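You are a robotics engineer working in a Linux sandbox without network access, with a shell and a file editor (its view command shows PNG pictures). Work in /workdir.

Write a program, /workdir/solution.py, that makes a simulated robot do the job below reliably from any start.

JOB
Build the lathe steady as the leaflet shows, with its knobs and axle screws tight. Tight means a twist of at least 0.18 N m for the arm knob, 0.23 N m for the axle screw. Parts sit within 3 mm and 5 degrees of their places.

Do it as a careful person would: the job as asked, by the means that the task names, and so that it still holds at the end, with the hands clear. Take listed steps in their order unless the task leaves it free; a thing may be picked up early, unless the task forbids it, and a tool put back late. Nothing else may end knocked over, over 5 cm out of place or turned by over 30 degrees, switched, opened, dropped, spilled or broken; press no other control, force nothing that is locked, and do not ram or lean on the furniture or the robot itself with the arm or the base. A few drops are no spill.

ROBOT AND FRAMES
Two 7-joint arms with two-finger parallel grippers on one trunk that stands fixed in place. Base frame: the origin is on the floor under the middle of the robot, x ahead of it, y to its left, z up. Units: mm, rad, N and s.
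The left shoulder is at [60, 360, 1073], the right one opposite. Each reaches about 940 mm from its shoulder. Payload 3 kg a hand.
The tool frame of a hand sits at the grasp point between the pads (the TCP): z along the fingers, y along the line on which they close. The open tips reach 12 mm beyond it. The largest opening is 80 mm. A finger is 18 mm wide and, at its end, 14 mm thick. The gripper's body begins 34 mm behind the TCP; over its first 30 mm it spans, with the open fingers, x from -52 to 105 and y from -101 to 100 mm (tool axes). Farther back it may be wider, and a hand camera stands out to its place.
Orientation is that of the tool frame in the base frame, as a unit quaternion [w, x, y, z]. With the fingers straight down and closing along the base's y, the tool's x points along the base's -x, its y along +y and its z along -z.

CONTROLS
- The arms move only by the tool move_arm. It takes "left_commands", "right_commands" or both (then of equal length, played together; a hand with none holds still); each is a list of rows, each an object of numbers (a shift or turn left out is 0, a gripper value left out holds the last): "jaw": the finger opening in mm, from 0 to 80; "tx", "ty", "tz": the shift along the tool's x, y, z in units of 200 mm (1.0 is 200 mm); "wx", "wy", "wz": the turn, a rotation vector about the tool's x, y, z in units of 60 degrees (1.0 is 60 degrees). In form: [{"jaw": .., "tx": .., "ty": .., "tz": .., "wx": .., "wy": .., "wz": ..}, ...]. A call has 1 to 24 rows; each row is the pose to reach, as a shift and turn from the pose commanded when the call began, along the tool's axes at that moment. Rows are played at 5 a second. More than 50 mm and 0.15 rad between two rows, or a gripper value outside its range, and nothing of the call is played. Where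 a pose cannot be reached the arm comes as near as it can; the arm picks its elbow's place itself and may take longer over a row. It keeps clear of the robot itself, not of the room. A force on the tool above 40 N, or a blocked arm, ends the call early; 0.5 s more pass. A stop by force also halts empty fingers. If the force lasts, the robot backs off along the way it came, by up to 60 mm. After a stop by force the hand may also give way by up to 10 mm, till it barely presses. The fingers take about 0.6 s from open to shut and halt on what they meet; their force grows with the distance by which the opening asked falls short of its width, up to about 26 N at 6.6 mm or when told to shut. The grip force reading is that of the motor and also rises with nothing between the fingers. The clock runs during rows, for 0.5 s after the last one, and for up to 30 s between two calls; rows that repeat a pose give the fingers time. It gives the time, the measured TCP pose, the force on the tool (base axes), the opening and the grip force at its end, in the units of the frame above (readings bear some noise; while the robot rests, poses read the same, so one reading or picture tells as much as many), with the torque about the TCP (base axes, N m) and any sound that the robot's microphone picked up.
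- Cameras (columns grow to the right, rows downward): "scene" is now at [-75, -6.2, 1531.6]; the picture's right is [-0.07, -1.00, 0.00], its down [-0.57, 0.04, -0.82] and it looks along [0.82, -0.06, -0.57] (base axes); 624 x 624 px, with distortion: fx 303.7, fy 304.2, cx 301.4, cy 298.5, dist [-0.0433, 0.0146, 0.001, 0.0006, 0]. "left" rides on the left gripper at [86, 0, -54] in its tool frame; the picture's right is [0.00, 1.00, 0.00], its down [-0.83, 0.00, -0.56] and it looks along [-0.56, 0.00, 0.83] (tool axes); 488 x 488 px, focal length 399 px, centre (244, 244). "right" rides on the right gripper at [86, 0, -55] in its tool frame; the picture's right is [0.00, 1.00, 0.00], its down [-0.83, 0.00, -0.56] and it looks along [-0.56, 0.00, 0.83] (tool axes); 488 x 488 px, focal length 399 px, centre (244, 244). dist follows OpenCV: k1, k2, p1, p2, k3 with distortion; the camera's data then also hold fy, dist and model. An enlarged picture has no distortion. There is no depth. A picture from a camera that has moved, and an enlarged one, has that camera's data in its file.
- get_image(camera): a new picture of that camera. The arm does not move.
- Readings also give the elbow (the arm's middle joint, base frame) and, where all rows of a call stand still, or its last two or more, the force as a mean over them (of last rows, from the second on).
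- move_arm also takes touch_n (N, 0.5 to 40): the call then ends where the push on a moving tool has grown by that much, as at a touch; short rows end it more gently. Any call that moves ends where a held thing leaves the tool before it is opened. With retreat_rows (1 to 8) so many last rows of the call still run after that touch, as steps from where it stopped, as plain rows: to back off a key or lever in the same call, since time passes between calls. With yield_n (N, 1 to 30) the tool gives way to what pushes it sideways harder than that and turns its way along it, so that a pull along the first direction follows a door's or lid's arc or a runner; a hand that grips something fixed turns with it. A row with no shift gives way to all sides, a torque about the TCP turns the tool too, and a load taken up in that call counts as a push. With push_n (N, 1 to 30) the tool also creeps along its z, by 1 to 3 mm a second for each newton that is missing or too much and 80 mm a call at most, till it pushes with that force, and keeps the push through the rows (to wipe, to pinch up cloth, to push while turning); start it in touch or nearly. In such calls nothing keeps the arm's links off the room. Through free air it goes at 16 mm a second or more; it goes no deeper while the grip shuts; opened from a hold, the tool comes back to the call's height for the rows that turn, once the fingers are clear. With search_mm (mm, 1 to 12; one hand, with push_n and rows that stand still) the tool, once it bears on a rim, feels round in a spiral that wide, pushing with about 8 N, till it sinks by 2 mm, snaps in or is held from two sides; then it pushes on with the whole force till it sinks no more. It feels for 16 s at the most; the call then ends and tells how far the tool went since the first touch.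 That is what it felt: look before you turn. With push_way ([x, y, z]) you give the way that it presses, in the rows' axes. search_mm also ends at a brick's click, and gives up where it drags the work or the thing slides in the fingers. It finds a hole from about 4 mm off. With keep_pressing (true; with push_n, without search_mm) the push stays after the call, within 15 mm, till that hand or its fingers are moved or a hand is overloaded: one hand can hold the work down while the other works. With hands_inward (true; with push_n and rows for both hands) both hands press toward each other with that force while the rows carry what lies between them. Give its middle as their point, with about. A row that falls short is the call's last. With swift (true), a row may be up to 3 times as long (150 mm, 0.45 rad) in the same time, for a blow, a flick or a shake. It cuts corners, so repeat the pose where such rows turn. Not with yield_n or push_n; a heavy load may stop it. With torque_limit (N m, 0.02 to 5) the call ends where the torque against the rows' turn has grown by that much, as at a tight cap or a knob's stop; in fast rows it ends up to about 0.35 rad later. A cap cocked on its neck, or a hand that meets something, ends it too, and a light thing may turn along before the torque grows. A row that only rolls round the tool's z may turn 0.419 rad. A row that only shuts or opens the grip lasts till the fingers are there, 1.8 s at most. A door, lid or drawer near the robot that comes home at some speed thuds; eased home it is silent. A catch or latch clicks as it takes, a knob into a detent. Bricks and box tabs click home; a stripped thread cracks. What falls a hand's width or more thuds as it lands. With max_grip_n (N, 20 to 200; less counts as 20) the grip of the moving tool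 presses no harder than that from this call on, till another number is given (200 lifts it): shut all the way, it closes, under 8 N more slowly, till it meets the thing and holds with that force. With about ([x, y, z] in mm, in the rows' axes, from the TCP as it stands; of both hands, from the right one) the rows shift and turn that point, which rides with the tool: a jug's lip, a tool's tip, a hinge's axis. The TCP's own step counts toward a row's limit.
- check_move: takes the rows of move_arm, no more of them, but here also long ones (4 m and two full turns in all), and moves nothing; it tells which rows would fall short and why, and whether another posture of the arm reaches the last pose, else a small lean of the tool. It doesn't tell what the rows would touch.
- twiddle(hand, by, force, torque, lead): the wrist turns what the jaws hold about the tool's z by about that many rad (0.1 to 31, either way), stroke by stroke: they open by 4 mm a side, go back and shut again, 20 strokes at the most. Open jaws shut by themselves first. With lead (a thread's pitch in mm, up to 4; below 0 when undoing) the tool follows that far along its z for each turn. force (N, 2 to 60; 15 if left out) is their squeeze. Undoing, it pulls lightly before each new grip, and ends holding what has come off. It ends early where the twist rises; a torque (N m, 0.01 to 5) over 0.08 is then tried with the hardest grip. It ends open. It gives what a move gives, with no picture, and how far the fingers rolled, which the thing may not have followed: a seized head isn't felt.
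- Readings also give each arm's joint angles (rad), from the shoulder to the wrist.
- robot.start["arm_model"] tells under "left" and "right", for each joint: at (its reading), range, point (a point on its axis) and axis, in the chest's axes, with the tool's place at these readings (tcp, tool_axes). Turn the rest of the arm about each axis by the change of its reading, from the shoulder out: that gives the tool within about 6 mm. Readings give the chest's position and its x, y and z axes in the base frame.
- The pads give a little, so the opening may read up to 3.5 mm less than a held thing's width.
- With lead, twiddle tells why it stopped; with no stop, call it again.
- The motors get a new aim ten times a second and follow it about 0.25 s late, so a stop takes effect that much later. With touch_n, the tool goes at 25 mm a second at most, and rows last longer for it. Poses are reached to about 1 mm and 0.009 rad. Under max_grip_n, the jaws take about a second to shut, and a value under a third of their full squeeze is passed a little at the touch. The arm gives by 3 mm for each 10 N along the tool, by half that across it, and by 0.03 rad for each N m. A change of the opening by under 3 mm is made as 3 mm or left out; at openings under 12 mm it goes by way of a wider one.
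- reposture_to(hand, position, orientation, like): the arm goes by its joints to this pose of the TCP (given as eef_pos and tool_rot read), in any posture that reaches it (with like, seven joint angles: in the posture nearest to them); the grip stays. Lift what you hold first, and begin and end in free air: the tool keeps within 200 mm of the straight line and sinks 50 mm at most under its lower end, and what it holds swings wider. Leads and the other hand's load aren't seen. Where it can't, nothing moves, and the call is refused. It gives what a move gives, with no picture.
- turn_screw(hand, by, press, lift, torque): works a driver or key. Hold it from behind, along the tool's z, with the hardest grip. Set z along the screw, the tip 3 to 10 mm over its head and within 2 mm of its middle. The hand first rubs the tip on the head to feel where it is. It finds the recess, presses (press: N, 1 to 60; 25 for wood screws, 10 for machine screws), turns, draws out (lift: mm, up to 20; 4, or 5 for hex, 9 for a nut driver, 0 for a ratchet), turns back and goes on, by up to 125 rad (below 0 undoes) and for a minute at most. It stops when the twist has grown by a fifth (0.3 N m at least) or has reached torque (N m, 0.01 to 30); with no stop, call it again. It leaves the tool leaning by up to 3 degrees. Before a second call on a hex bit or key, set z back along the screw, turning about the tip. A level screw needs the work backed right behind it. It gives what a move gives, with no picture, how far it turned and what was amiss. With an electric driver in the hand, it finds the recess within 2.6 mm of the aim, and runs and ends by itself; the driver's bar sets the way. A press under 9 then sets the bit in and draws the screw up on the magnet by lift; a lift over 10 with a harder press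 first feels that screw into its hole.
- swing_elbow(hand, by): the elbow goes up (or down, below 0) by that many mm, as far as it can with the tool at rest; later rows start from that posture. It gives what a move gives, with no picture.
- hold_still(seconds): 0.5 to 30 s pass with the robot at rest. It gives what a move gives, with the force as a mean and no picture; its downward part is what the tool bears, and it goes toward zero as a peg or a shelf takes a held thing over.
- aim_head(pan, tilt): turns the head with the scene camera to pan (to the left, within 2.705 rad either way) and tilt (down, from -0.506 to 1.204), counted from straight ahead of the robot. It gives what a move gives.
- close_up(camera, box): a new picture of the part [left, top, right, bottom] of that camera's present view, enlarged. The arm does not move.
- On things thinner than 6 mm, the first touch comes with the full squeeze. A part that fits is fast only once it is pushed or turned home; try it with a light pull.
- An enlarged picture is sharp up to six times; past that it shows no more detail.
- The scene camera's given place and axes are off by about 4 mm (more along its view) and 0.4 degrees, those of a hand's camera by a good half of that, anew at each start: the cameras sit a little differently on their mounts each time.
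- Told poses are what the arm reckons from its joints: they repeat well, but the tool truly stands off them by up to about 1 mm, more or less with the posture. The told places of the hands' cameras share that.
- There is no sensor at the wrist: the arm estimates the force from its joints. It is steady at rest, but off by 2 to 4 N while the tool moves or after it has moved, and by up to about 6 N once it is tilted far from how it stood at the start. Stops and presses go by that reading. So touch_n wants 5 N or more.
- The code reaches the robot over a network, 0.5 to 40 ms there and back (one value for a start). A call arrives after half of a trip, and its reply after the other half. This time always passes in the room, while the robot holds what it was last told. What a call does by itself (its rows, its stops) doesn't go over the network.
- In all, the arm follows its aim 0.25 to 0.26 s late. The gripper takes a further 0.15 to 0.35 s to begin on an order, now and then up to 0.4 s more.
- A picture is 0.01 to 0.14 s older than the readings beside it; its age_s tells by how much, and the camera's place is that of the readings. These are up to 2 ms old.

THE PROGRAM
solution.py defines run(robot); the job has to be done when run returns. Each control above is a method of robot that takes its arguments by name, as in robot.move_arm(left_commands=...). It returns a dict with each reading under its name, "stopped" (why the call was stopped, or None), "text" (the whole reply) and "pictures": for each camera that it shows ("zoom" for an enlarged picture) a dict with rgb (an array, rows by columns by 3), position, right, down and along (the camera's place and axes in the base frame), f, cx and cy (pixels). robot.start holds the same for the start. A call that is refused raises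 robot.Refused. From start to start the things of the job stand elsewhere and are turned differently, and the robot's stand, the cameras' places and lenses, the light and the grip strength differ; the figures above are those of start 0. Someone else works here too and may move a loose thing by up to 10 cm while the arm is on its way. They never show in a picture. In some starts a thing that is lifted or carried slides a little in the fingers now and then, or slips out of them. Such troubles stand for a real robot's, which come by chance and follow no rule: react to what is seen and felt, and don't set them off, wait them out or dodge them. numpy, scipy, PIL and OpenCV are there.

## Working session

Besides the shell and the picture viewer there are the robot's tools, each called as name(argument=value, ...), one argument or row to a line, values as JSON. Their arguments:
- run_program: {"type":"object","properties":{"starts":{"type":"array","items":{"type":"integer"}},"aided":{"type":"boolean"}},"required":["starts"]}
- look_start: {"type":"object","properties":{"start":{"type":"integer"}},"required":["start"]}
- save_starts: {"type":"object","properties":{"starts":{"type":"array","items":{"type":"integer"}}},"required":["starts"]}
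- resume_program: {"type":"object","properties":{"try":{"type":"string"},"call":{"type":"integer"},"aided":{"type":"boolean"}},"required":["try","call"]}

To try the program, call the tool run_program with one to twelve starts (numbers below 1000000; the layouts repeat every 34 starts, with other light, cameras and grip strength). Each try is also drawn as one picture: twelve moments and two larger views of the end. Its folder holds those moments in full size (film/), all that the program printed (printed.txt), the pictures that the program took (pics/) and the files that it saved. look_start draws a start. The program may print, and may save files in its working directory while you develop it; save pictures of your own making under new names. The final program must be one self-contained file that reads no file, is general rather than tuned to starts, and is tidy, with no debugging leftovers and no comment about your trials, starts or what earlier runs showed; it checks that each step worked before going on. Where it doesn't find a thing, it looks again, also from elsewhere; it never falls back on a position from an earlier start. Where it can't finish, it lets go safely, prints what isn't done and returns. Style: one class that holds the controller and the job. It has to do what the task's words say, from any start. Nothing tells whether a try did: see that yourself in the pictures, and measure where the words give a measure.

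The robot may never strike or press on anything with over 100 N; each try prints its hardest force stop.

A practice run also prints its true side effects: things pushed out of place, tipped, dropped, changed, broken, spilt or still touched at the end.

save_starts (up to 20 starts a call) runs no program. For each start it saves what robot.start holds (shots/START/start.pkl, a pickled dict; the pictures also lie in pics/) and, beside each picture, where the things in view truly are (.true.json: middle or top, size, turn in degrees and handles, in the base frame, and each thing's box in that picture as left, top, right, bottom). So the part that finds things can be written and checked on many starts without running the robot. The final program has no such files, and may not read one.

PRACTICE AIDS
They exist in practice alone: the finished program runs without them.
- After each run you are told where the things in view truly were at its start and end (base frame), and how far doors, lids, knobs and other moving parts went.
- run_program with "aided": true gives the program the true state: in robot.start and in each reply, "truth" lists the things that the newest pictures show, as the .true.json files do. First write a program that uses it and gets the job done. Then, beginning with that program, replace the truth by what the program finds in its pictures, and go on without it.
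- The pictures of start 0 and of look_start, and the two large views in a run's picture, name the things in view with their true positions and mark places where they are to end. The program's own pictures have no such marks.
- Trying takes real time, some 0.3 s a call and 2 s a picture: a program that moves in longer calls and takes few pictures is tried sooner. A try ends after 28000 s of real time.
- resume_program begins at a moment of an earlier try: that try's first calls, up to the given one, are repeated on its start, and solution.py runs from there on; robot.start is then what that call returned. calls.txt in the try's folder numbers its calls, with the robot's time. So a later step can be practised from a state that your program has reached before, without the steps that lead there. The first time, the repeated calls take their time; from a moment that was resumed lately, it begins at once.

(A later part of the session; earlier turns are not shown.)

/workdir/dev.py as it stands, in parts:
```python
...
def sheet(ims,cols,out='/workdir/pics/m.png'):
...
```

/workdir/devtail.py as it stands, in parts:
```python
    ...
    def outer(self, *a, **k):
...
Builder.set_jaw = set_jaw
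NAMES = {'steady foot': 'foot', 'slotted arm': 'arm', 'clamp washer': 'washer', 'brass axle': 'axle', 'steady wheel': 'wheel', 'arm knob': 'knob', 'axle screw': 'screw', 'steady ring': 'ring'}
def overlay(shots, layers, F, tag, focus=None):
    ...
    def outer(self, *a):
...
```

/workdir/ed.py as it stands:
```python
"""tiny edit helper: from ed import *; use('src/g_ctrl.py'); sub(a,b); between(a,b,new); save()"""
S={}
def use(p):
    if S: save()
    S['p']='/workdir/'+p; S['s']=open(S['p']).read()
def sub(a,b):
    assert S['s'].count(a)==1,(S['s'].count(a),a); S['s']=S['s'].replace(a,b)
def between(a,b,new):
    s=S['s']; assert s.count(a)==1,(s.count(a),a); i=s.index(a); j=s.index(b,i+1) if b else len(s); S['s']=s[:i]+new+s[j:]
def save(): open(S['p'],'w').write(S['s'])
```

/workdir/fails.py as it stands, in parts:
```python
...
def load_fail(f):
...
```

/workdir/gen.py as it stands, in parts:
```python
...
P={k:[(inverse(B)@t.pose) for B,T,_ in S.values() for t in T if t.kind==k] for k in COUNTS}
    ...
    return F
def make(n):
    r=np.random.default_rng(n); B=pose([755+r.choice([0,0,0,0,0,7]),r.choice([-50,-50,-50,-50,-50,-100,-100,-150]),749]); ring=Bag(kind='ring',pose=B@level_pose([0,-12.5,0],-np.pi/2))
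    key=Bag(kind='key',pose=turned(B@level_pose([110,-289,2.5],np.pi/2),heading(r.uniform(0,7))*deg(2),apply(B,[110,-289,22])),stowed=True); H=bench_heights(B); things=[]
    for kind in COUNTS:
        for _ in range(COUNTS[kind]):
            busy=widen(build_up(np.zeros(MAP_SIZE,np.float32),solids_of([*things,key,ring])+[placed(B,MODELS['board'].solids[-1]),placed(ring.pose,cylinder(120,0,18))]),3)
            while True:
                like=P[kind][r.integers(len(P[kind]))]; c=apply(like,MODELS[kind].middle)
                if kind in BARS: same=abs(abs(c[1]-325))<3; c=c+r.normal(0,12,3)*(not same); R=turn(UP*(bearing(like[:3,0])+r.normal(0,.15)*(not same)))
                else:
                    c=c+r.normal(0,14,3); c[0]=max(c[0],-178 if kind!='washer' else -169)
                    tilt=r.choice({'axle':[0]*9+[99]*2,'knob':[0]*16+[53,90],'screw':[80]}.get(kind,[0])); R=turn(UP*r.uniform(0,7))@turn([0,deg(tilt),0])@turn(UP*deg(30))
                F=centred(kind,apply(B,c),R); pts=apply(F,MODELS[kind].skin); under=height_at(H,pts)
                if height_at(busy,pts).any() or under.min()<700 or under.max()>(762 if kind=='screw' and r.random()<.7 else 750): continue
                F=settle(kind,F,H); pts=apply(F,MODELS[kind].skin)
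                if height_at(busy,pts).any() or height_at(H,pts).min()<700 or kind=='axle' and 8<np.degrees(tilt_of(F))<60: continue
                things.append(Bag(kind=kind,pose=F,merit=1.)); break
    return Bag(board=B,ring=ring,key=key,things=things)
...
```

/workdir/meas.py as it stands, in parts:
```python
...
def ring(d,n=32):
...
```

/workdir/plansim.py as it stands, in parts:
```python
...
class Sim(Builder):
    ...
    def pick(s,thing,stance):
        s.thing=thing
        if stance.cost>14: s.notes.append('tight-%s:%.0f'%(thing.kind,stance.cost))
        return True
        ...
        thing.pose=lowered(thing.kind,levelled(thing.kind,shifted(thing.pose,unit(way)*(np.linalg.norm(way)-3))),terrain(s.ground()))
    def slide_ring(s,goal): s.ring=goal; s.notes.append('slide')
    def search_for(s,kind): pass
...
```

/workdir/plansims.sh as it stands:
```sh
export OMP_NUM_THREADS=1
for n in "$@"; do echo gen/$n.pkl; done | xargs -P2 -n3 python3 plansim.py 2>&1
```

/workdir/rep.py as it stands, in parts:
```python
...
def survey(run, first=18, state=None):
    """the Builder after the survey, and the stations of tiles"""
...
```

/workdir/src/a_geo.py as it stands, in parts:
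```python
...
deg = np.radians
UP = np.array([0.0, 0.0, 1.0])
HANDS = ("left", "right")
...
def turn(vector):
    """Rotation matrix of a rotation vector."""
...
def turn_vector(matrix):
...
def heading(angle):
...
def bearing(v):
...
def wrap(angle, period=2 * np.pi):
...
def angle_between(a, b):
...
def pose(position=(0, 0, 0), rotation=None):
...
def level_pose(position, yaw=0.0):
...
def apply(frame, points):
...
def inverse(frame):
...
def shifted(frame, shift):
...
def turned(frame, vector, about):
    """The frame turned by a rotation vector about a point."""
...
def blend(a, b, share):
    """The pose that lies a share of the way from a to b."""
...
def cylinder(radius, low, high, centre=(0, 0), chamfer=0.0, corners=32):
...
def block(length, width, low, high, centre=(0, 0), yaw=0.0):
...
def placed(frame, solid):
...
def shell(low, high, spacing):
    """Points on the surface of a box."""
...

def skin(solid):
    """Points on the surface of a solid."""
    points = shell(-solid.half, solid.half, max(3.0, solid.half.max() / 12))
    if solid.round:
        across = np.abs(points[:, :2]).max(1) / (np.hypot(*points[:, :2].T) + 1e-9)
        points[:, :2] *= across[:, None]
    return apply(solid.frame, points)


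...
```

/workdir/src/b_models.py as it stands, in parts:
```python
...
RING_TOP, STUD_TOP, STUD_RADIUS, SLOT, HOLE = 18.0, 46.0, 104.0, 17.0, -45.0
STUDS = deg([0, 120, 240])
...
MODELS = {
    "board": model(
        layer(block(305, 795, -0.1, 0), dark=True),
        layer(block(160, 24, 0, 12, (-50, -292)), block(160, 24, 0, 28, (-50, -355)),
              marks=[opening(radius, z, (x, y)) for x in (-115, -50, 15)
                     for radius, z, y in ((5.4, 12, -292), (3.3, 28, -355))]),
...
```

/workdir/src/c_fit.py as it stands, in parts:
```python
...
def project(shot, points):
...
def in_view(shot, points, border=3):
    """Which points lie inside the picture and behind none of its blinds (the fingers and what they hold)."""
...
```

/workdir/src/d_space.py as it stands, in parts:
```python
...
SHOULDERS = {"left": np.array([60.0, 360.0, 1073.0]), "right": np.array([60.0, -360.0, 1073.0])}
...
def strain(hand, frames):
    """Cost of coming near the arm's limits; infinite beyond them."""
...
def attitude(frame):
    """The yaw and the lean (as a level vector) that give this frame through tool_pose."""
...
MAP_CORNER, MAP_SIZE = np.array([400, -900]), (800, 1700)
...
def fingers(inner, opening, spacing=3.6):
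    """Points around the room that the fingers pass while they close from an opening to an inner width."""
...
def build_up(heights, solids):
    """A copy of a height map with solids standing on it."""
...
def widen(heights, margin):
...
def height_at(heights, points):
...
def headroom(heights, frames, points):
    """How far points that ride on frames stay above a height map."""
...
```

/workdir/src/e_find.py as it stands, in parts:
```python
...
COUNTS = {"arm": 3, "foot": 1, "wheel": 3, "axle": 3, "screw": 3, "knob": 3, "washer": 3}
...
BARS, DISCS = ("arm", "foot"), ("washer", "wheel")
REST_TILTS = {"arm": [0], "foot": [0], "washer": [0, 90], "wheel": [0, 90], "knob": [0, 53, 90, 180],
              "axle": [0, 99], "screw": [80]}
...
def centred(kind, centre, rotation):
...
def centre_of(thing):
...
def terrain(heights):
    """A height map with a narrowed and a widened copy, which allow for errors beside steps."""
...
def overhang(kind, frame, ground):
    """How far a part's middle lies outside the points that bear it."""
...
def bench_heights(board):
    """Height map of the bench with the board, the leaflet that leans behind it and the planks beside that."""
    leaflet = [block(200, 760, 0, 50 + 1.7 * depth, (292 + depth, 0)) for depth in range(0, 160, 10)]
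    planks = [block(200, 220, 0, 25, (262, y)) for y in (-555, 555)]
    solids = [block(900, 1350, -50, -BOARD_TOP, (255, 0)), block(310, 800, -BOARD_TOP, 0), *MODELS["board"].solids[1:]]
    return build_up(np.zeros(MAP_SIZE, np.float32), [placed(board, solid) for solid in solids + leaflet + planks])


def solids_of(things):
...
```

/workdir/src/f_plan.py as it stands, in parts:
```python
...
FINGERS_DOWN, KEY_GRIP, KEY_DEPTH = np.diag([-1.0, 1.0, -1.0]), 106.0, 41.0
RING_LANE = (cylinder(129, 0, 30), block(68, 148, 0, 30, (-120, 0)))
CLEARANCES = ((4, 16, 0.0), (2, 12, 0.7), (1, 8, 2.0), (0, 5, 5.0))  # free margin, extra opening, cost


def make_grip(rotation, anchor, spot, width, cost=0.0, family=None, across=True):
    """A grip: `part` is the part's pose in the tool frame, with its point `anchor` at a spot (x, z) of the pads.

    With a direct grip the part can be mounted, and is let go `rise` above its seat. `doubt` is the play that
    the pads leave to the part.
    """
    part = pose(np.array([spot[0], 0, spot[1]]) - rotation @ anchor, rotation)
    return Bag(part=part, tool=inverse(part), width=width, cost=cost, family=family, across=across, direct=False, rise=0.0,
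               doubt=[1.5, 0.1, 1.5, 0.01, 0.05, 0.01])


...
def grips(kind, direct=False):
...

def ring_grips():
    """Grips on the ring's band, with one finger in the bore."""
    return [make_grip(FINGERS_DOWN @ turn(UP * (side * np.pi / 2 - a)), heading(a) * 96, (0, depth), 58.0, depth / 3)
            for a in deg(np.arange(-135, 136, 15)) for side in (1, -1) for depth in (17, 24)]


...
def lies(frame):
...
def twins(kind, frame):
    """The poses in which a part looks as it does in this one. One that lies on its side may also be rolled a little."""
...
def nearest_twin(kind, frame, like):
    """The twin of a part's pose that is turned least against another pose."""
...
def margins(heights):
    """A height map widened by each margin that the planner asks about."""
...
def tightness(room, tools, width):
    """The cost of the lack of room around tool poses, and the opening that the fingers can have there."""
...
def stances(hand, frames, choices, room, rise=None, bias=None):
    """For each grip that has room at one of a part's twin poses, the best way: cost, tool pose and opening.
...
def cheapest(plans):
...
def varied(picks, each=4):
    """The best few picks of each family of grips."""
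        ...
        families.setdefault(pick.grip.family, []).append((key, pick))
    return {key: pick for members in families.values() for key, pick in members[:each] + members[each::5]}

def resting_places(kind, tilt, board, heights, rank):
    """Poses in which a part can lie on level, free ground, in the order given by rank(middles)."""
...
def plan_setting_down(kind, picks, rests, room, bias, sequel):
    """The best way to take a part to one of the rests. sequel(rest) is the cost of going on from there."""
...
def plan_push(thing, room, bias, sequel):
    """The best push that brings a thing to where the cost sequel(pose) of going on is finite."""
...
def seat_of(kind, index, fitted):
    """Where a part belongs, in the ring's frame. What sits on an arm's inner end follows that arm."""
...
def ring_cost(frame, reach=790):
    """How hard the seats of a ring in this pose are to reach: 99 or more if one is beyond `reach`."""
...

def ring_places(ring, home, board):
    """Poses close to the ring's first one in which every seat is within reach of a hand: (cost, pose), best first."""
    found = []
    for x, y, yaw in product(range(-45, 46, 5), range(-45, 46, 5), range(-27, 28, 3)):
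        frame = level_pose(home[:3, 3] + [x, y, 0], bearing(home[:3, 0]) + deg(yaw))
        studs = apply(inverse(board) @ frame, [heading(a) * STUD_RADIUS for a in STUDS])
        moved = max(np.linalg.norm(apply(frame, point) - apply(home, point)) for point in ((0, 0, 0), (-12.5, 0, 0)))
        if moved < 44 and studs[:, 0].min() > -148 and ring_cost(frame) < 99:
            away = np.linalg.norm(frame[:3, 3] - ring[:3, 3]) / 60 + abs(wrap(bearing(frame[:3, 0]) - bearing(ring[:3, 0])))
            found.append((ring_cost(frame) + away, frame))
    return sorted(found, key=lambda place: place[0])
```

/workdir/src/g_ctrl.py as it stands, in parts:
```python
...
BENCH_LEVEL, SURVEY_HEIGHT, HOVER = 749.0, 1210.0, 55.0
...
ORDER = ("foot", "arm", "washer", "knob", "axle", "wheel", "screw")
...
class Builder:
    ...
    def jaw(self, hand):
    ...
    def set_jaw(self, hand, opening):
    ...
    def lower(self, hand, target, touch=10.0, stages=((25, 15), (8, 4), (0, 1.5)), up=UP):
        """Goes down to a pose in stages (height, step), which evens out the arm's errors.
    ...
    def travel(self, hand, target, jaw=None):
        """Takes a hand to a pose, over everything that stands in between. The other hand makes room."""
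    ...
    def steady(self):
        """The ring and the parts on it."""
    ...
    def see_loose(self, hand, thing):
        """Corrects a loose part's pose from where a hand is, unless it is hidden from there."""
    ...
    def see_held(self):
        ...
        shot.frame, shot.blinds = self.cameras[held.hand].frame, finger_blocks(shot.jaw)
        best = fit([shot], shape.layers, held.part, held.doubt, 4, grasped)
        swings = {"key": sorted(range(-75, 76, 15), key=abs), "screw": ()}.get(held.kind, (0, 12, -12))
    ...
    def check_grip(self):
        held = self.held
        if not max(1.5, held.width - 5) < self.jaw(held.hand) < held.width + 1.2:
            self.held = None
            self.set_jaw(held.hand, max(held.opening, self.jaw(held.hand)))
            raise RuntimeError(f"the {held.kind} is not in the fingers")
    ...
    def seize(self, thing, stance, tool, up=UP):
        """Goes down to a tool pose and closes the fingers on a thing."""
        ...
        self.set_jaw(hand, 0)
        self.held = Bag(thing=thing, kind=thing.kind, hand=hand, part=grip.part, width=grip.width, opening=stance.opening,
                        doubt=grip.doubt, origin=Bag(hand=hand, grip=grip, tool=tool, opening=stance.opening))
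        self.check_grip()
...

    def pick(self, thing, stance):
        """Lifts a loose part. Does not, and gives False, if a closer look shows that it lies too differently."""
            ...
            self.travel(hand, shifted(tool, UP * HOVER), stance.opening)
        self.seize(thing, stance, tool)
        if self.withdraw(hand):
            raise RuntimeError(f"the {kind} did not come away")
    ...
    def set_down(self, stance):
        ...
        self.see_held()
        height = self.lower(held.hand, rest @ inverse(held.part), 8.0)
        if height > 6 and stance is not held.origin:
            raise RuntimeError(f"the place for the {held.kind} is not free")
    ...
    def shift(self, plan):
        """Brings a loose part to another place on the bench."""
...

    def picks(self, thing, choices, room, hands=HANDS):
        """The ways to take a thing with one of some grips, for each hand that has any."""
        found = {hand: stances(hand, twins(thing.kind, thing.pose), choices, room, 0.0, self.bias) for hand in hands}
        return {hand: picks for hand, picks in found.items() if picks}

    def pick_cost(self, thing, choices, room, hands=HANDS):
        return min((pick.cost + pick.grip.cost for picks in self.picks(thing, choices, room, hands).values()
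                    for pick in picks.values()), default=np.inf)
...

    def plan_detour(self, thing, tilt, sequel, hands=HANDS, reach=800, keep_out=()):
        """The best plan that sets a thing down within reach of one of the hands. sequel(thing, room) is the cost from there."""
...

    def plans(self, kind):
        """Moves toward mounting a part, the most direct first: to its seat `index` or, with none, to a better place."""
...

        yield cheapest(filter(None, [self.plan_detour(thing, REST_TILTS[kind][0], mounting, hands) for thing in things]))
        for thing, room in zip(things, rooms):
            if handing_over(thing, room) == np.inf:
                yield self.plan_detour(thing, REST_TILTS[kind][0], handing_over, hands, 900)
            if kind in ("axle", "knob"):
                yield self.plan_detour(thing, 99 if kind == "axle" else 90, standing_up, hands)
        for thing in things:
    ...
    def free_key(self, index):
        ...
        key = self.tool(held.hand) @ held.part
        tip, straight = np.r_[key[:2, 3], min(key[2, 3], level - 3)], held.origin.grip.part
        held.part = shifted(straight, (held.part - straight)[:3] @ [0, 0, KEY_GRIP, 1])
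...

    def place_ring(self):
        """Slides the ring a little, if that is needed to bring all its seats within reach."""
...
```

```bash
cd /workdir; cat > /tmp/e.py <<'E'
from ed import *
use('src/a_geo.py')
sub('''def skin(solid):
    """Points on the surface of a solid."""
    points = shell(-solid.half, solid.half, max(3.0, solid.half.max() / 12))
''','''def skin(solid, spacing=None):
    """Points on the surface of a solid."""
    points = shell(-solid.half, solid.half, spacing or max(3.0, solid.half.max() / 12))
''')
use('src/e_find.py')
sub('''leaflet = [block(200, 760, 0, 50 + 1.7 * depth, (292 + depth, 0)) for depth in range(0, 160, 10)]''',
    '''leaflet = [block(200, 700, 0, 30 + 2.4 * depth, (300 + depth, -30)) for depth in range(0, 130, 5)]''')
use('src/f_plan.py')
sub('''    With a direct grip the part can be mounted, and is let go `rise` above its seat. `doubt` is the play that
    the pads leave to the part.
    """''','''    With a direct grip the part can be mounted, and is let go `rise` above its seat. `doubt` is the play that
    the pads leave to the part, and `reading` the range in which the shut jaws then stand.
    """''')
sub('''               doubt=[1.5, 0.1, 1.5, 0.01, 0.05, 0.01])''','''               doubt=[1.5, 0.1, 1.5, 0.01, 0.05, 0.01], reading=(max(1.5, width - 5), width + 1.2))''')
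sub('''def ring_grips():''','''def pinch_fit(points, spots):
    """How the pads meet a body, given in the tool's axes, when it is shifted to each of the spots (x, z).

    Gives the y of both contacts and how far they are from facing each other: infinite if one is off its pad.
    """
    places = points[:, ::2] + spots[:, None]
    x, z = np.abs(places[..., 0]), places[..., 1]
    between, padded = (x < 9.2) & (z < 12.5), (x < 7.8) & (z > -4.5) & (z < 11)
    faces, lows, highs = [], [], []
    for side in (1, -1):
        depth = side * points[:, 1]
        face = np.where(between, depth, -99).max(1)
        contact = (padded & (depth > face[:, None] - 0.7))[..., None]
        faces.append(side * face)
        lows.append(np.where(contact, places, np.inf).min(1))
        highs.append(np.where(contact, places, -np.inf).max(1))
    return *faces, np.linalg.norm(np.maximum(np.max(lows, 0) - np.min(highs, 0), 0), axis=1)


def pinches(thing):
    """Makeshift grips from all sides, for a part that no proper grip can take as it lies. It may turn in them."""
    shape, found = MODELS[thing.kind], []
    points = np.vstack([skin(solid, 3.0 if thing.kind in BARS else 1.8) for solid in shape.solids])
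    offsets = {"screw": np.outer([-8, 4, 15], UP), "axle": np.outer([-5, 5], UP)}.get(thing.kind, np.zeros((1, 3)))
    anchors = shape.middle + (np.outer([0, -35, 35], [1, 0, 0]) if thing.kind in BARS else offsets)
    spots = np.array(list(product((0, -3.5, 3.5, -7, 7), (4, 7, 9.5, 11.5))))
    outward = min((centre_of(thing) - shoulder for shoulder in SHOULDERS.values()), key=np.linalg.norm)
    for yaw, tilt, roll, anchor in product(range(0, 360, 15), range(-49, 50, 7), range(-20, 21, 10), anchors):
        tool = turn(UP * (bearing(outward) + deg(yaw))) @ FINGERS_DOWN @ turn([0, deg(tilt), 0]) @ turn([deg(roll), 0, 0])
        rotation = tool.T @ thing.pose[:3, :3]
        for spot, high, low, miss in zip(spots, *pinch_fit((points - anchor) @ rotation.T, spots)):
            if miss < 0.4 * (high - low) < 19:
                cost = 6 + 12 * miss / (high - low) + 0.25 * abs(spot[0]) + 0.03 * spot[1] ** 2
                grip = make_grip(rotation, anchor + rotation[1] * (high + low) / 2, spot, np.ceil(high - low), cost, (tilt, roll), False)
                grip.doubt, grip.reading = [2, 1, 2, 0.15, 0.15, 0.15], (1.5, grip.width + 3)
                found.append(grip)
    return found


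def ring_grips():''')
sub('''members[:each] + members[each::5]}''','''members[:each] + members[each::5][:each]}''')
between('def ring_places(',None,'''def ring_places(ring, home, board):
    """Poses close to the ring's first one in which every seat is within reach of a hand: (cost, pose), best first."""
    found = []
    for x, y, yaw in product(range(-64, 25, 4), range(-48, 49, 6), range(-27, 28, 3)):
        frame = level_pose(home[:3, 3] + [x, y, 0], bearing(home[:3, 0]) + deg(yaw))
        front = apply(inverse(board) @ frame, [heading(a) * STUD_RADIUS for a in STUDS])[:, 0].min()
        moved = max(np.linalg.norm(apply(frame, point) - apply(home, point)) for point in ((0, 0, 0), (-12.5, 0, 0)))
        if moved < 65 and front > -162 and ring_cost(frame) < 99:
            away = np.linalg.norm(frame[:3, 3] - ring[:3, 3]) / 60 + abs(wrap(bearing(frame[:3, 0]) - bearing(ring[:3, 0])))
            found.append((ring_cost(frame) + away + max(0, moved - 43) / 2 + max(0, -148 - front) / 5, frame))
    return sorted(found, key=lambda place: place[0])
''')
sub('''RING_LANE = (cylinder(129, 0, 30), block(68, 148, 0, 30, (-120, 0)))
''','''RING_LANE = (cylinder(129, 0, 30), block(68, 148, 0, 30, (-120, 0)))
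STEADY_ROOM = (block(100, 170, 0, 30, (-125, 0)), *[block(80, 90, 0, 30, heading(a)[:2] * 125, a) for a in STUDS])
''')
use('src/g_ctrl.py')
sub('''        if not max(1.5, held.width - 5) < self.jaw(held.hand) < held.width + 1.2:
            self.held = None
            self.set_jaw(held.hand, max(held.opening, self.jaw(held.hand)))''','''        if not held.grip.reading[0] < self.jaw(held.hand) < held.grip.reading[1]:
            self.held = None
            self.set_jaw(held.hand, max(held.origin.opening, self.jaw(held.hand)))''')
sub('''        self.held = Bag(thing=thing, kind=thing.kind, hand=hand, part=grip.part, width=grip.width, opening=stance.opening,
                        doubt=grip.doubt, origin=Bag(hand=hand, grip=grip, tool=tool, opening=stance.opening))''',
'''        self.held = Bag(thing=thing, kind=thing.kind, hand=hand, grip=grip, part=grip.part,
                        origin=Bag(hand=hand, grip=grip, tool=tool, opening=stance.opening))''')
sub('held.part, held.doubt, 4, grasped)','held.part, held.grip.doubt, 4, grasped)')
sub('held.origin.grip.part','held.grip.part')
between('    def pick(self, thing, stance):','        self.seize(thing, stance, tool)\n        if self.withdraw','''    def adapted(self, stance, thing, frame, part):
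        """A stance made to suit a part's pose on the bench and its pose in the hand, or None if there is no room for that.

        The hand turns along with the part if it can; else it only shifts.
        """
        middle, planned = MODELS[thing.kind].middle, stance.tool
        turning = nearest_twin(thing.kind, frame, planned @ part) @ inverse(part)
        shifting = shifted(planned, apply(frame, middle) - apply(planned @ part, middle))
        if np.abs(apply(turning, fingers(0, 40, 99)) - apply(planned, fingers(0, 40, 99))).max() < 1.5:
            tools, room = [Bag(**{**vars(stance), "tool": turning})], None
            return tools[0]
        room, swung = margins(self.heights(thing)), np.linalg.norm(turn_vector(turning[:3, :3].T @ planned[:3, :3]))
        for tool in [turning] * (angle_between(turning[:3, 2], planned[:3, 2]) < 0.2) + [shifting] * (swung < 0.15):
            cost, opening = tightness(room, tool[None], stance.grip.width)
            if np.isfinite(cost[0] + strain(stance.hand, tool)):
                return Bag(**{**vars(stance), "tool": tool, "opening": opening[0]})
        return None

    def pick(self, thing, planned):
        """Lifts a loose part. Does not, and gives False, if a closer look shows that it lies too differently."""
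        hand, kind, self.attempt = planned.hand, thing.kind, planned.tool
        self.travel(hand, shifted(planned.tool, UP * HOVER), planned.opening)
        self.see_loose(hand, thing)
        stance = self.adapted(planned, thing, thing.pose, planned.grip.part)
        if not stance:
            return False
        tool = stance.tool
        if abs(stance.opening - self.jaw(hand)) > 2 or np.linalg.norm((tool - planned.tool)[:3]) > 4:
            self.travel(hand, shifted(tool, UP * HOVER), stance.opening)
''')
sub('''            tools, room = [Bag(**{**vars(stance), "tool": turning})], None
            return tools[0]
''','''            return Bag(**{**vars(stance), "tool": turning})
''')
sub('''        height = self.lower(held.hand, rest @ inverse(held.part), 8.0)
''','''        height = self.lower(held.hand, (self.adapted(stance, held.thing, rest, held.part) or stance).tool, 8.0)
''')
between('    def picks(self, thing','    def pick_cost(','''    def picks(self, thing, choices, room, hands=HANDS):
        """The ways to take a thing with one of some grips, or with none given by pinching it, for each hand that has any."""
        frames, choices = (thing.pose[None], pinches(thing)) if choices is None else (twins(thing.kind, thing.pose), choices)
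        found = {hand: stances(hand, frames, choices, room, 0.0, self.bias) for hand in hands}
        return {hand: picks for hand, picks in found.items() if picks}

''')
between('    def plan_detour(','    def plans(self, kind):','''    def plan_detour(self, thing, tilts, sequel, hands=HANDS, reach=800, keep_out=(), pinch=False):
        """The best plan that sets a thing down, with the first of the tilts that serves, within reach of one of the hands.

        sequel(thing, room) is the cost of going on from there.
        """
        heights = self.heights(thing)
        room = margins(heights)
        picks = {hand: varied(own) for hand, own in self.picks(thing, None if pinch else grips(thing.kind), room).items()}
        if not picks:
            return None

        def rank(middles):
            spans = [np.min([np.hypot(*(middles - SHOULDERS[hand])[:, :2].T) for hand in group], 0) for group in (picks, hands)]
            return (sum(np.where(span < reach, (np.maximum(span - 620, 0) / 180) ** 2, np.inf) for span in spans)
                    + np.linalg.norm(middles - centre_of(thing), axis=1) / 400
                    + 2.0 * (apply(inverse(self.board), middles)[:, 0] < -150))

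        ample, taken = margins(widen(heights, 2)), build_up(heights, [*keep_out, *self.reserved(self.ring)])
        for tilt in tilts:
            plan = plan_setting_down(thing.kind, picks, resting_places(thing.kind, tilt, self.board, taken, rank), room, self.bias,
                                     lambda rest: sequel(Bag(kind=thing.kind, pose=rest), ample))
            if plan:
                return Bag(**vars(plan), thing=thing, index=None)
        return None

    def reserved(self, ring):
        """The room in which a loose part would be hemmed in by the finished steady."""
        return [placed(ring, solid) for solid in STEADY_ROOM]

    def plan_clearing(self, thing, keep_out):
        """A plan that takes a thing out of some solids."""
        plans = (self.plan_detour(thing, REST_TILTS[thing.kind], lambda *_: 0.0, keep_out=keep_out, pinch=pinch)
                 for pinch in (False, True))
        return next(filter(None, plans), None)

    def plans_to_free(self, thing):
        """Plans for a thing that cannot be gripped: its neighbours are moved away, or it is pinched or pushed out of its corner."""
        def distance(other):
            return np.linalg.norm(centre_of(other) - centre_of(thing))

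        room, choices = margins(self.heights(thing)), grips(thing.kind)
        neighbours = sorted((other for other in self.loose if 0 < distance(other) < 130), key=distance)
        clearings = (self.plan_clearing(other, [cylinder(130, 0, 2000, centre_of(thing)[:2])]) for other in neighbours)
        if self.pick_cost(thing, choices, margins(self.heights(*self.loose))) < self.pick_cost(thing, choices, room):
            yield from clearings
        yield self.plan_detour(thing, REST_TILTS[thing.kind], lambda moved, room: self.pick_cost(moved, choices, room), pinch=True)
        push = plan_push(thing, room, self.bias, lambda frame: self.pick_cost(Bag(kind=thing.kind, pose=frame), choices, room))
        yield push and Bag(thing=thing, push=push, index=None)
        yield from clearings

''')
sub('self.plan_detour(thing, REST_TILTS[kind][0], mounting, hands)','self.plan_detour(thing, REST_TILTS[kind][:1], mounting, hands)')
sub('self.plan_detour(thing, REST_TILTS[kind][0], handing_over, hands, 900)','self.plan_detour(thing, REST_TILTS[kind][:1], handing_over, hands, 900)')
sub('self.plan_detour(thing, 99 if kind == "axle" else 90, standing_up, hands)','self.plan_detour(thing, [99 if kind == "axle" else 90], standing_up, hands)')
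between('    def place_ring(self):','    def slide_ring(','''    def standing_in(self, solids):
        """The loose parts that reach into some solids."""
        mask = build_up(np.zeros(MAP_SIZE, np.float32), solids)
        return [thing for thing in self.loose if height_at(mask, apply(thing.pose, MODELS[thing.kind].skin)).any()]

    def ring_goal(self):
        """The best pose for the ring, with the solids that it passes on the way there."""
        fixed, choices = build_up(self.bench, solids_of([self.key])), []
        for cost, goal in ring_places(self.ring, self.home, self.board)[:80]:
            lane = [placed(blend(self.ring, goal, share), solid) for share in (0, 0.33, 0.67, 1) for solid in RING_LANE]
            if fixed[build_up(np.zeros(MAP_SIZE, np.float32), lane) > 0].max() < self.board[2, 3] + 1:
                choices.append(Bag(cost=cost + 0.7 * len(self.standing_in(lane)), goal=goal, lane=lane))
        if not choices:
            raise RuntimeError("the ring has no room to move")
        return cheapest(choices).goal, cheapest(choices).lane

    def place_ring(self):
        """Clears the room that the steady needs, and slides the ring a little if a seat is out of reach."""
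        for _ in range(12):
            goal, lane = (self.ring, []) if ring_cost(self.ring, 798) < 99 else self.ring_goal()
            around = lane + self.reserved(goal) * (len(self.fitted) < 2)
            plan = next(filter(None, (self.plan_clearing(thing, around) for thing in self.standing_in(around))), None)
            if plan:
                self.shift(plan)
            elif not lane:
                return
            elif self.standing_in(lane):
                raise RuntimeError("a part is in the ring's way")
            else:
                self.slide_ring(goal)
        raise RuntimeError("the ring could not be brought within reach")

''')
save()
E
PYTHONPATH=. python3 /tmp/e.py; cat > gen2.py <<'E'
# scenes from the truth lists of layouts 0..19 (2 knobs + 2 screws borrowed) -> gen/2000+N.pkl
src=open('/workdir/gen.py').read(); exec(src[:src.index('def make(')])
import re
NAMES={'steady foot':'foot','slotted arm':'arm','clamp washer':'washer','brass axle':'axle','steady wheel':'wheel','arm knob':'knob','axle screw':'screw','steady ring':'ring'}
L={}
for l in open('all_truth.txt'):
    if l.startswith('---'): n=int(l.split()[1]); L[n]=[]; continue
    m=re.match(r'\s+(.*?) \[(.*?)\] yaw (\S+) tilt (\d+)',l)
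    if m and m[1] in NAMES: L[n].append((NAMES[m[1]],np.array([float(x) for x in m[2].split(',')]),float(m[3]),float(m[4])))
for n,T in L.items():
    r=np.random.default_rng(n); c=[p for k,p,*_ in T if k=='ring'][0]; B=pose([c[0],c[1],749]); ring=Bag(kind='ring',pose=B@level_pose([0,-12.5,0],-np.pi/2)); H=bench_heights(B)
    key=Bag(kind='key',pose=turned(B@level_pose([110,-289,2.5],np.pi/2),heading(r.uniform(0,7))*deg(2),apply(B,[110,-289,22])),stowed=True); things=[]
    for k,p,yaw,tilt in T:
        if k=='ring': continue
        if tilt==0: F=centred(k,p,turn(UP*deg(yaw)))
        else:
            opts=[centred(k,p,turn(heading(a)*deg(tilt))@turn(UP*(deg(yaw) if k in BARS else 0))) for a in deg(np.arange(0,360,10))]
            F=min(opts,key=lambda F:abs(headroom(H,F,MODELS[k].skin))+r.uniform(0,.7)+overhang(k,F,terrain(H))); F=shifted(F,-UP*headroom(H,F,MODELS[k].skin))
        things.append(Bag(kind=k,pose=F,merit=1.))
    for kind in COUNTS:
        for _ in range(COUNTS[kind]-sum(t.kind==kind for t in things)):
            busy=widen(build_up(np.zeros(MAP_SIZE,np.float32),solids_of([*things,key,ring])+[placed(B,MODELS['board'].solids[-1]),placed(ring.pose,cylinder(120,0,18))]),6)
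            while True:
                F=B@P[kind][r.integers(len(P[kind]))]
                if not height_at(busy,apply(F,MODELS[kind].skin)).any(): things.append(Bag(kind=kind,pose=F,merit=1.)); break
    pickle.dump(Bag(board=B,ring=ring,key=key,things=things),open(f'gen/{2000+n}.pkl','wb'))
E
python3 gen2.py; python3 - <<'E'
s=open('/workdir/plansim.py').read()
s=s.replace("        if stance.cost>14:","        if stance.grip.reading[0]==1.5 and stance.grip.doubt[0]==2: s.notes.append('PINCH')\n        if stance.cost>14:")
open('/workdir/plansim.py','w').write(s)
E
rm -f /tmp/fail_*; time ./plansims.sh 1001 1005 1011 1017 1018 1004 $(seq 2000 2019); python3 fails.py
```

```text
1017.pkl ok 9s wa wa slide ar ar kn kn wh sc sc
1001.pkl FAIL no wheel can be taken as it lies 18s kn wa slide ar ar wa kn ax ax
1005.pkl ok 7s wa slide ar ar wa kn ax wh sc sc
1018.pkl ok 28s wa slide ar PINCH tight-knob:22 kn PINCH wa kn sc sc
1004.pkl ok 8s wa slide ar wa kn kn ax wh sc sc
2000.pkl ok 5s slide ar wa kn kn ax ax
1011.pkl ok 32s wa slide ar ar wa kn kn wh PINCH sc PINCH sc sc
2001.pkl FAIL no wheel can be taken as it lies 17s wa slide ar ar wa kn kn ax ax
2003.pkl ok 14s wa slide ar ar wa kn kn kn ax ax ax ax sc sc
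2004.pkl ok 11s wa slide ar wa kn kn ax ax wh sc sc sc
2005.pkl ok 11s wa slide ar ar wa kn kn ax wh sc sc sc
2002.pkl ok 37s slide PINCH ar ar wa kn kn ax sc PINCH sc sc
2006.pkl ok 11s wa slide ar wa kn ax ax ax sc
2009.pkl ok 20s slide ar kn kn ax sc PINCH sc sc
2007.pkl ok 21s wa slide wa kn wh sc sc PINCH sc sc
2008.pkl ok 22s wa slide ar ar wa kn kn ax wh sc sc PINCH sc sc
2010.pkl ok 30s wa wa slide ar PINCH wa kn kn ax ax wh sc PINCH sc
2012.pkl ok 22s wa slide ar wa ax sc sc PINCH sc sc
2011.pkl ok 22s wa slide ar ar wa kn kn sc sc PINCH sc sc
2013.pkl ok 6s wa slide kn kn kn sc
2014.pkl ok 14s wa wa slide ar ar kn kn ax ax ax sc sc sc
2015.pkl ok 24s wa wa slide ar wa kn kn ax ax sc PINCH sc sc
2018.pkl ok 10s wa slide fo ar PINCH wa kn
2019.pkl ok 6s slide ar wa kn ax sc sc
2016.pkl ok 18s slide ar kn kn ax PINCH sc sc
2017.pkl ok 23s wa wa slide ar ar wa kn kn wh sc sc PINCH sc
1001 wheel [ 920. -468.  748.] [ 165. -418.   -0.] tilt 0>-169 {}
2001 wheel [ 919. -468.  749.] [ 164. -418.    0.] tilt 0>0 {}
real	4m2.412s
user	7m22.952s
sys	0m5.853s
```

```bash
cd /workdir; cat > /tmp/t1.py <<'E'
exec(open('/workdir/rep.py').read())
ims=[]
for run in ('026_start1','026_start3','026_start5','026_start18'):
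    b,st=survey(run)
    for side in (-1,1):
      for t in sum(st,[]):
        B=b.board
        if not in_view(t,apply(B,np.array([152.,side*462,5])),-15): continue
        im=np.ascontiguousarray(t.image.astype(np.uint8))
        for z,col in ((-9,(255,0,255)),(9,(0,255,0))):
            u=project(t,apply(B,np.array([[250,side*460,z],[150,side*460,z],[150,side*560,z]],float))).astype(np.int32); cv2.polylines(im,[u],False,col,1)
        cv2.putText(im,run[4:]+' %d'%side,(4,480),0,.6,(255,0,0),2); ims.append(im)
sheet(ims[:12],4)
E
python3 /tmp/t1.py
```

```text
(no output)
```

View /workdir/pics/m.png

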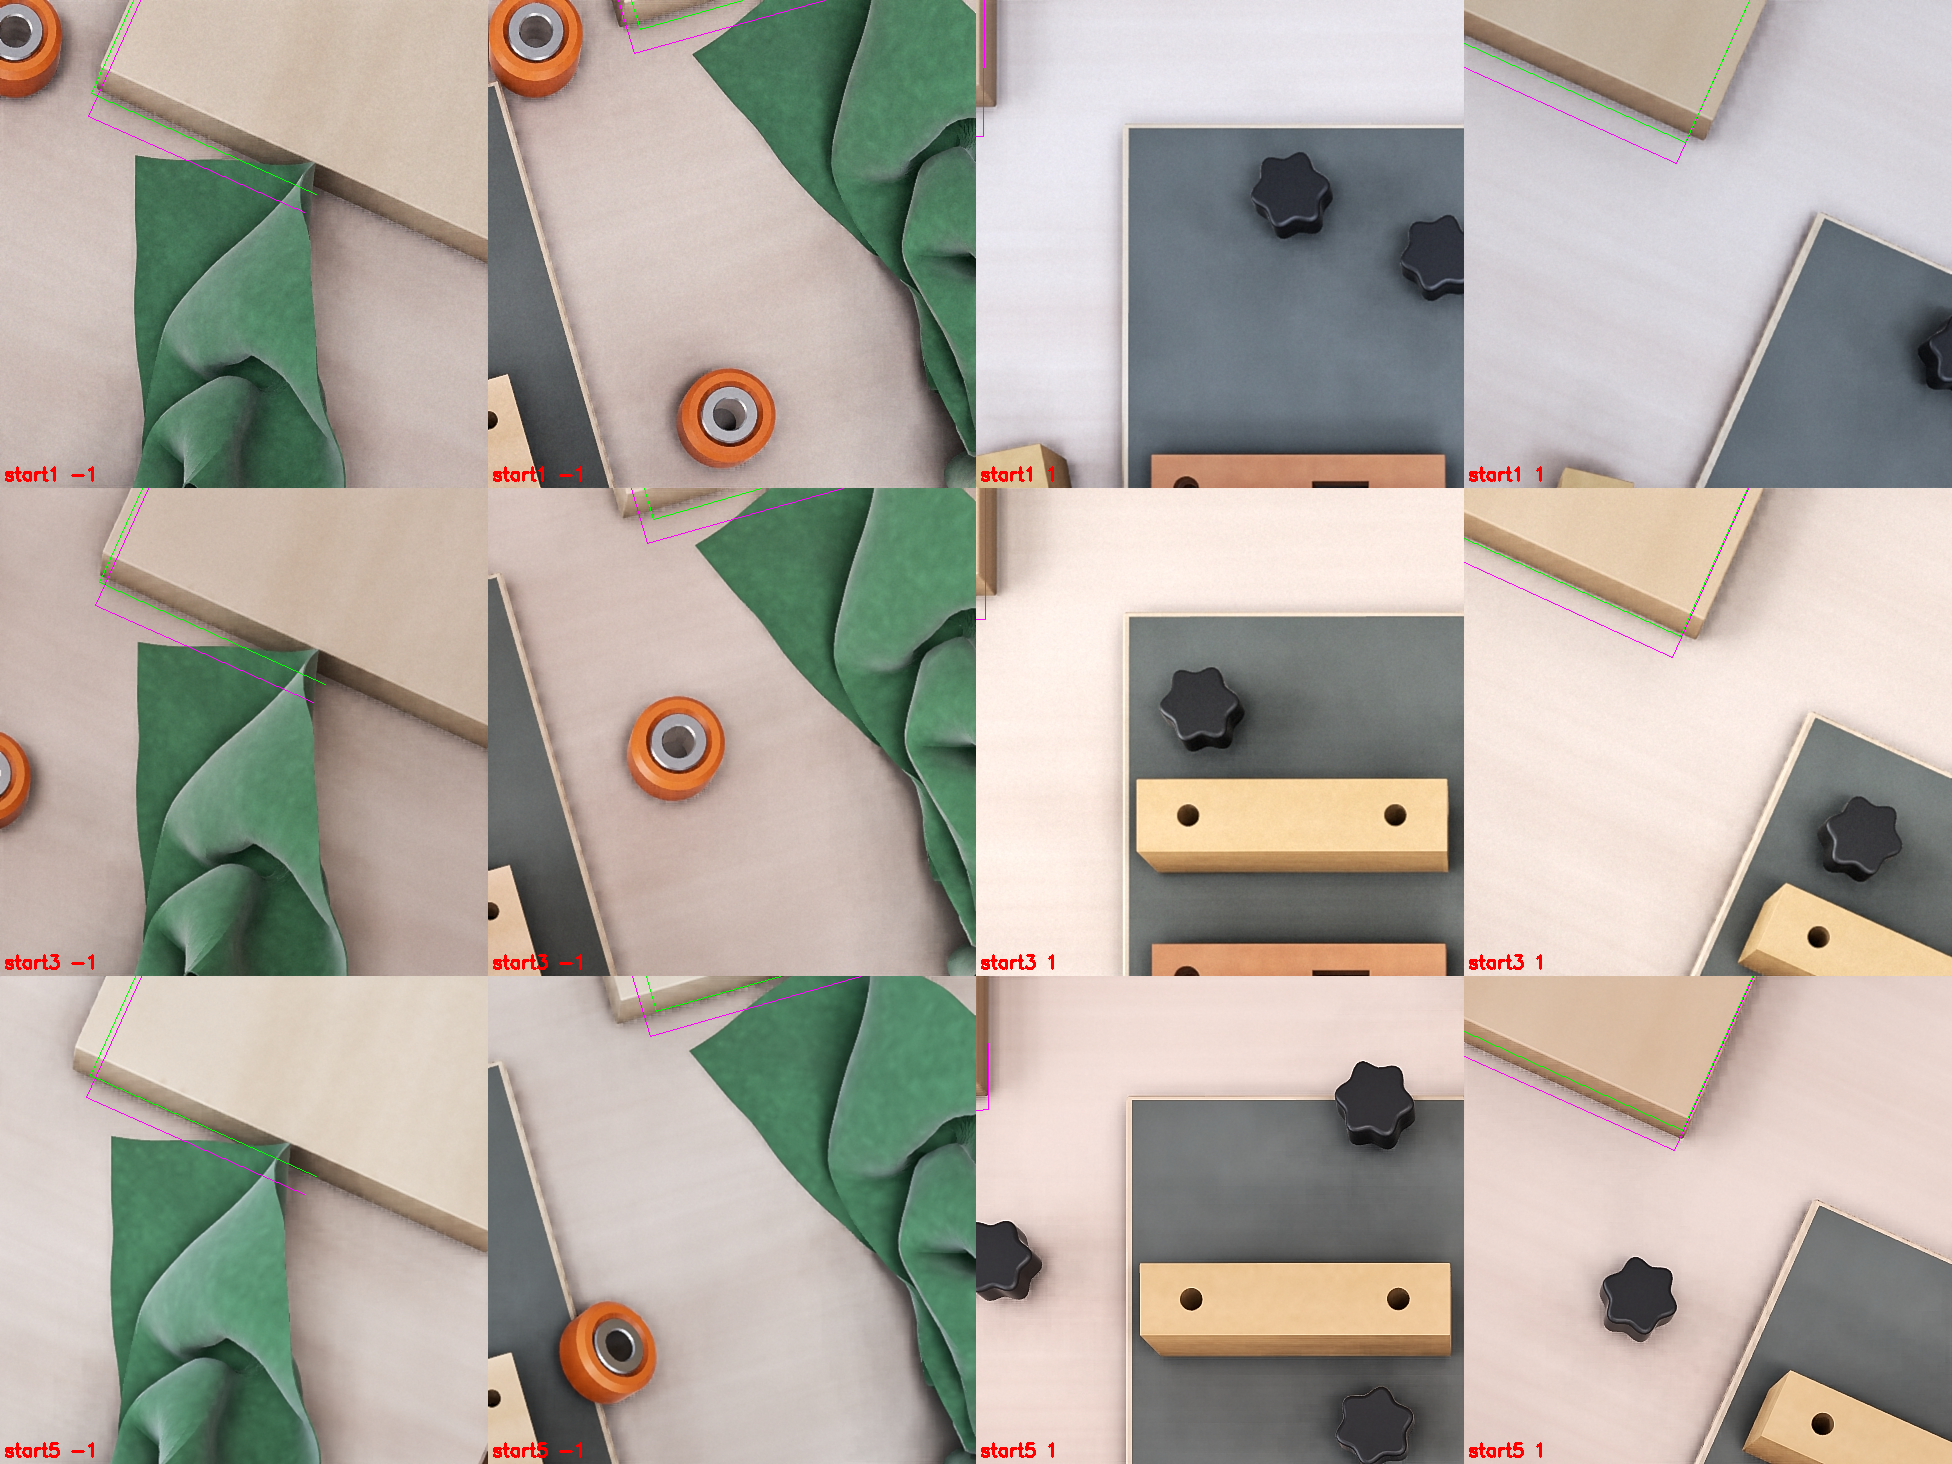

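```bash
cd /workdir; cat > /tmp/e.py <<'E'
from ed import *
use('src/e_find.py')
sub('planks = [block(200, 220, 0, 25, (262, y)) for y in (-555, 555)]','planks = [block(200, 220, 0, 10, (256, y)) for y in (-561, 561)]')
use('src/g_ctrl.py')
sub('''            around = lane + self.reserved(goal) * (len(self.fitted) < 2)
            plan = next(filter(None, (self.plan_clearing(thing, around) for thing in self.standing_in(around))), None)
''','''            blockers = self.standing_in(lane) + (self.hemmed_in(goal) if len(self.fitted) < 2 else [])
            plan = next(filter(None, (self.plan_clearing(thing, lane + self.reserved(goal)) for thing in blockers)), None)
''')
sub('''    def ring_goal(self):''','''    def hemmed_in(self, ring):
        """The loose parts that would be hard to take beside the finished steady."""
        parts = [Bag(kind=kind, pose=ring @ seat_of(kind, index, {})) for kind in ORDER for index in range(COUNTS[kind])]
        room = margins(build_up(self.bench, solids_of([Bag(kind="ring", pose=ring), *parts])))
        return [thing for thing in self.standing_in(self.reserved(ring)) if self.pick_cost(thing, grips(thing.kind, True), room) > 8]

    def ring_goal(self):''')
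save()
s=open('gen.py').read()
s=s.replace("                if height_at(busy,pts).any() or under.min()<700 or","                if min(np.linalg.norm(apply(B,c)-SHOULDERS[h]) for h in HANDS)>947 or height_at(busy,pts).any() or under.min()<700 or")
s=s.replace("r.choice([0,0,0,0,0,7])","r.choice([0]*11+[7])")
open('gen.py','w').write(s)
E
PYTHONPATH=. python3 /tmp/e.py; python3 gen.py 0 30 & python3 gen.py 30 60; wait; rm -f /tmp/fail_*; time ./plansims.sh 1001 2001 1017 $(seq 0 38); python3 fails.py
```

```text
0.pkl ok 10s wa slide ar wa kn kn kn ax sc sc
1001.pkl FAIL no wheel can be taken as it lies 19s kn wa slide ar ar wa kn ax ax
1.pkl ok 21s wa wa slide ar kn kn wh PINCH sc sc
2001.pkl FAIL no wheel can be taken as it lies 17s wa slide ar ar wa kn kn ax ax
2.pkl ok 9s wa wa slide ar kn kn ax sc sc
1017.pkl ok 9s wa slide ar ar kn kn wh sc sc
3.pkl ok 7s slide ar wa wa kn kn wh sc sc
4.pkl ok 6s wa slide ar kn kn ax wh sc
6.pkl ok 20s wa slide fo ar ar kn ax PINCH sc
5.pkl ok 11s slide ar ar tight-washer:15 wa kn kn ax ax wh sc sc
7.pkl ok 8s wa slide ar ar ar ar kn kn ax sc sc
9.pkl ok 12s slide fo ar ar wa kn kn ax ax ax sc sc sc sc
8.pkl ok 6s kn slide ar wa wa ax sc
12.pkl ok 11s wa wa slide ar ar kn kn sc sc sc
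10.pkl ok 13s slide ar ar wa kn kn kn ax ax ax ax sc sc sc
11.pkl ok 16s slide ar kn kn PINCH wh sc sc
13.pkl ok 25s wa slide ar ar ar wa kn kn ax ax ax wh sc sc PINCH sc
14.pkl ok 5s slide ar ar kn kn ax ax
18.pkl ok 6s wa slide ar kn ax wh sc
19.pkl ok 5s slide ar kn kn ax sc
15.pkl ok 37s wa wa slide ar ar ar ar kn tight-knob:14 kn PINCH sc sc PINCH sc sc
20.pkl ok 11s wa wa slide ar wa kn kn ax ax sc sc
16.pkl ok 19s wa slide ar kn kn ax wh PINCH sc wh sc
21.pkl FAIL no screw can be taken as it lies 23s slide ar kn kn kn kn ax wh sc sc
17.pkl ok 8s wa slide ar ar wa kn kn kn wh sc sc
22.pkl ok 6s wa slide ar ar wa kn kn wh
24.pkl ok 8s wa slide ar kn kn sc sc
25.pkl ok 10s wa kn slide ar ar wa kn kn ax ax sc sc
23.pkl ok 32s wa slide ar ar ar kn ax PINCH wh PINCH sc sc sc
27.pkl ok 9s wa slide ar ar wa kn kn ax sc sc
26.pkl ok 34s slide ar wa kn PINCH wa kn ax ax tight-screw:14 sc PINCH sc sc
28.pkl ok 20s slide ar wa kn kn ax ax sc PINCH sc
30.pkl ok 12s wa wa slide ar wa kn ax wh sc sc sc
31.pkl ok 31s slide ar wa kn kn ax ax PINCH ax sc PINCH sc
29.pkl ok 35s wa wa slide ar ar kn kn kn ax PINCH ax ax sc sc PINCH sc sc
32.pkl ok 7s wa wa slide ar kn sc sc
33.pkl ok 26s wa slide ar kn kn kn ax ax ax sc sc PINCH sc
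36.pkl ok 21s wa slide ar wa kn sc PINCH sc sc
34.pkl ok 20s slide ar wa kn kn ax wh sc PINCH sc
37.pkl ok 21s slide ar ar wa kn kn kn ax sc PINCH sc sc
35.pkl ok 9s wa slide ar wa kn kn kn wh sc sc
38.pkl ok 45s slide ar wa PINCH wa kn kn ax ax ax wh sc PINCH sc PINCH sc
21 screw [ 826. -371.  755.] [  71. -271.    6.] tilt 80>-102 {}
1001 wheel [ 920. -468.  748.] [ 165. -418.   -0.] tilt 0>-169 {}
2001 wheel [ 919. -468.  749.] [ 164. -418.    0.] tilt 0>0 {}
real	6m7.927s
user	11m17.103s
sys	0m12.372s
```

```bash
cd /workdir; cat > /tmp/e.py <<'E'
from ed import *
use('src/f_plan.py')
sub('product((0, -3.5, 3.5, -7, 7), (4, 7, 9.5, 11.5))','product((0, -3.5, 3.5, -7, 7, -10, 10), (4, 7, 9.5, 12, 14.5))')
save()
E
PYTHONPATH=. python3 /tmp/e.py; cat > /tmp/t1.py <<'E'
exec(open('/workdir/fails.py').read().split("if __name__")[0])
for f,kind in (('1001','wheel'),('21','screw')):
    b=load_fail(f'/tmp/fail_{f}.pkl'); t=[t for t in b.loose if t.kind==kind][0]; room=margins(b.heights(t)); t0=time.time()
    P=b.picks(t,None,room); print(f,time.time()-t0,{h:len(v) for h,v in P.items()})
    for h,v in P.items():
        for p in sorted(v.values(),key=lambda p:p.cost+p.grip.cost)[:5]: y,l=attitude(p.tool); print('  ',p.grip.family,p.tool[:3,3],'yaw %.0f lean %.0f>%.0f'%(np.degrees(y),np.degrees(np.linalg.norm(l)),np.degrees(bearing(l))),p.cost,p.grip.cost,p.opening,p.grip.width,apply(p.grip.part,MODELS[kind].middle))
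    room=margins(b.heights(t,b.key)); print(' no key',b.pick_cost(t,grips(kind),room),b.pick_cost(t,None,room))
E
python3 /tmp/t1.py; cat mocks.sh
```

```text
1001 16.89015221595764 {'right': 2}
   (-21, 0) [ 909.21 -463.61  759.26] yaw -22 lean 21>-22 12.516445619457564 14.057500000000001 43.0 38.0 [-7.   0.  14.5]
   (21, 0) [ 909.21 -463.61  759.26] yaw 158 lean 21>-22 12.837083489075223 14.057500000000001 43.0 38.0 [ 7.  -0.  14.5]
 no key inf 21.724045512397716
21 22.013602018356323 {'right': 2}
   (-21, 0) [ 808.65 -386.55  767.79] yaw -1 lean 21>-1 6.435815340263024 14.82999291851674 25.0 9.0 [-11.75  15.81  17.95]
   (49, 10) [ 818.72 -383.09  770.79] yaw 124 lean 50>-48 8.128140529982655 15.987390372986772 19.0 14.0 [-16.25 -11.43   7.11]
 no key 11.144665981785122 8.471348687009975
export OMP_NUM_THREADS=1
echo "$@" | tr ' ' '\n' | xargs -P2 -I{} sh -c 'timeout 500 python3 mock.py {} > /tmp/o{}.txt 2>&1'
for n in "$@"; do echo "== $n relays $(grep -c 'idx None' /tmp/mock$n/log.txt)"; grep -E "MOCK (COL|UNR)|!!|END|Trace|Error" /tmp/mock$n/log.txt | cut -c1-200 | awk "!s[\$1]++" | head -${MAXL:-6}; tail -3 /tmp/o$n.txt | grep -v -E "Setback|built|Not done|Giving"; done
```

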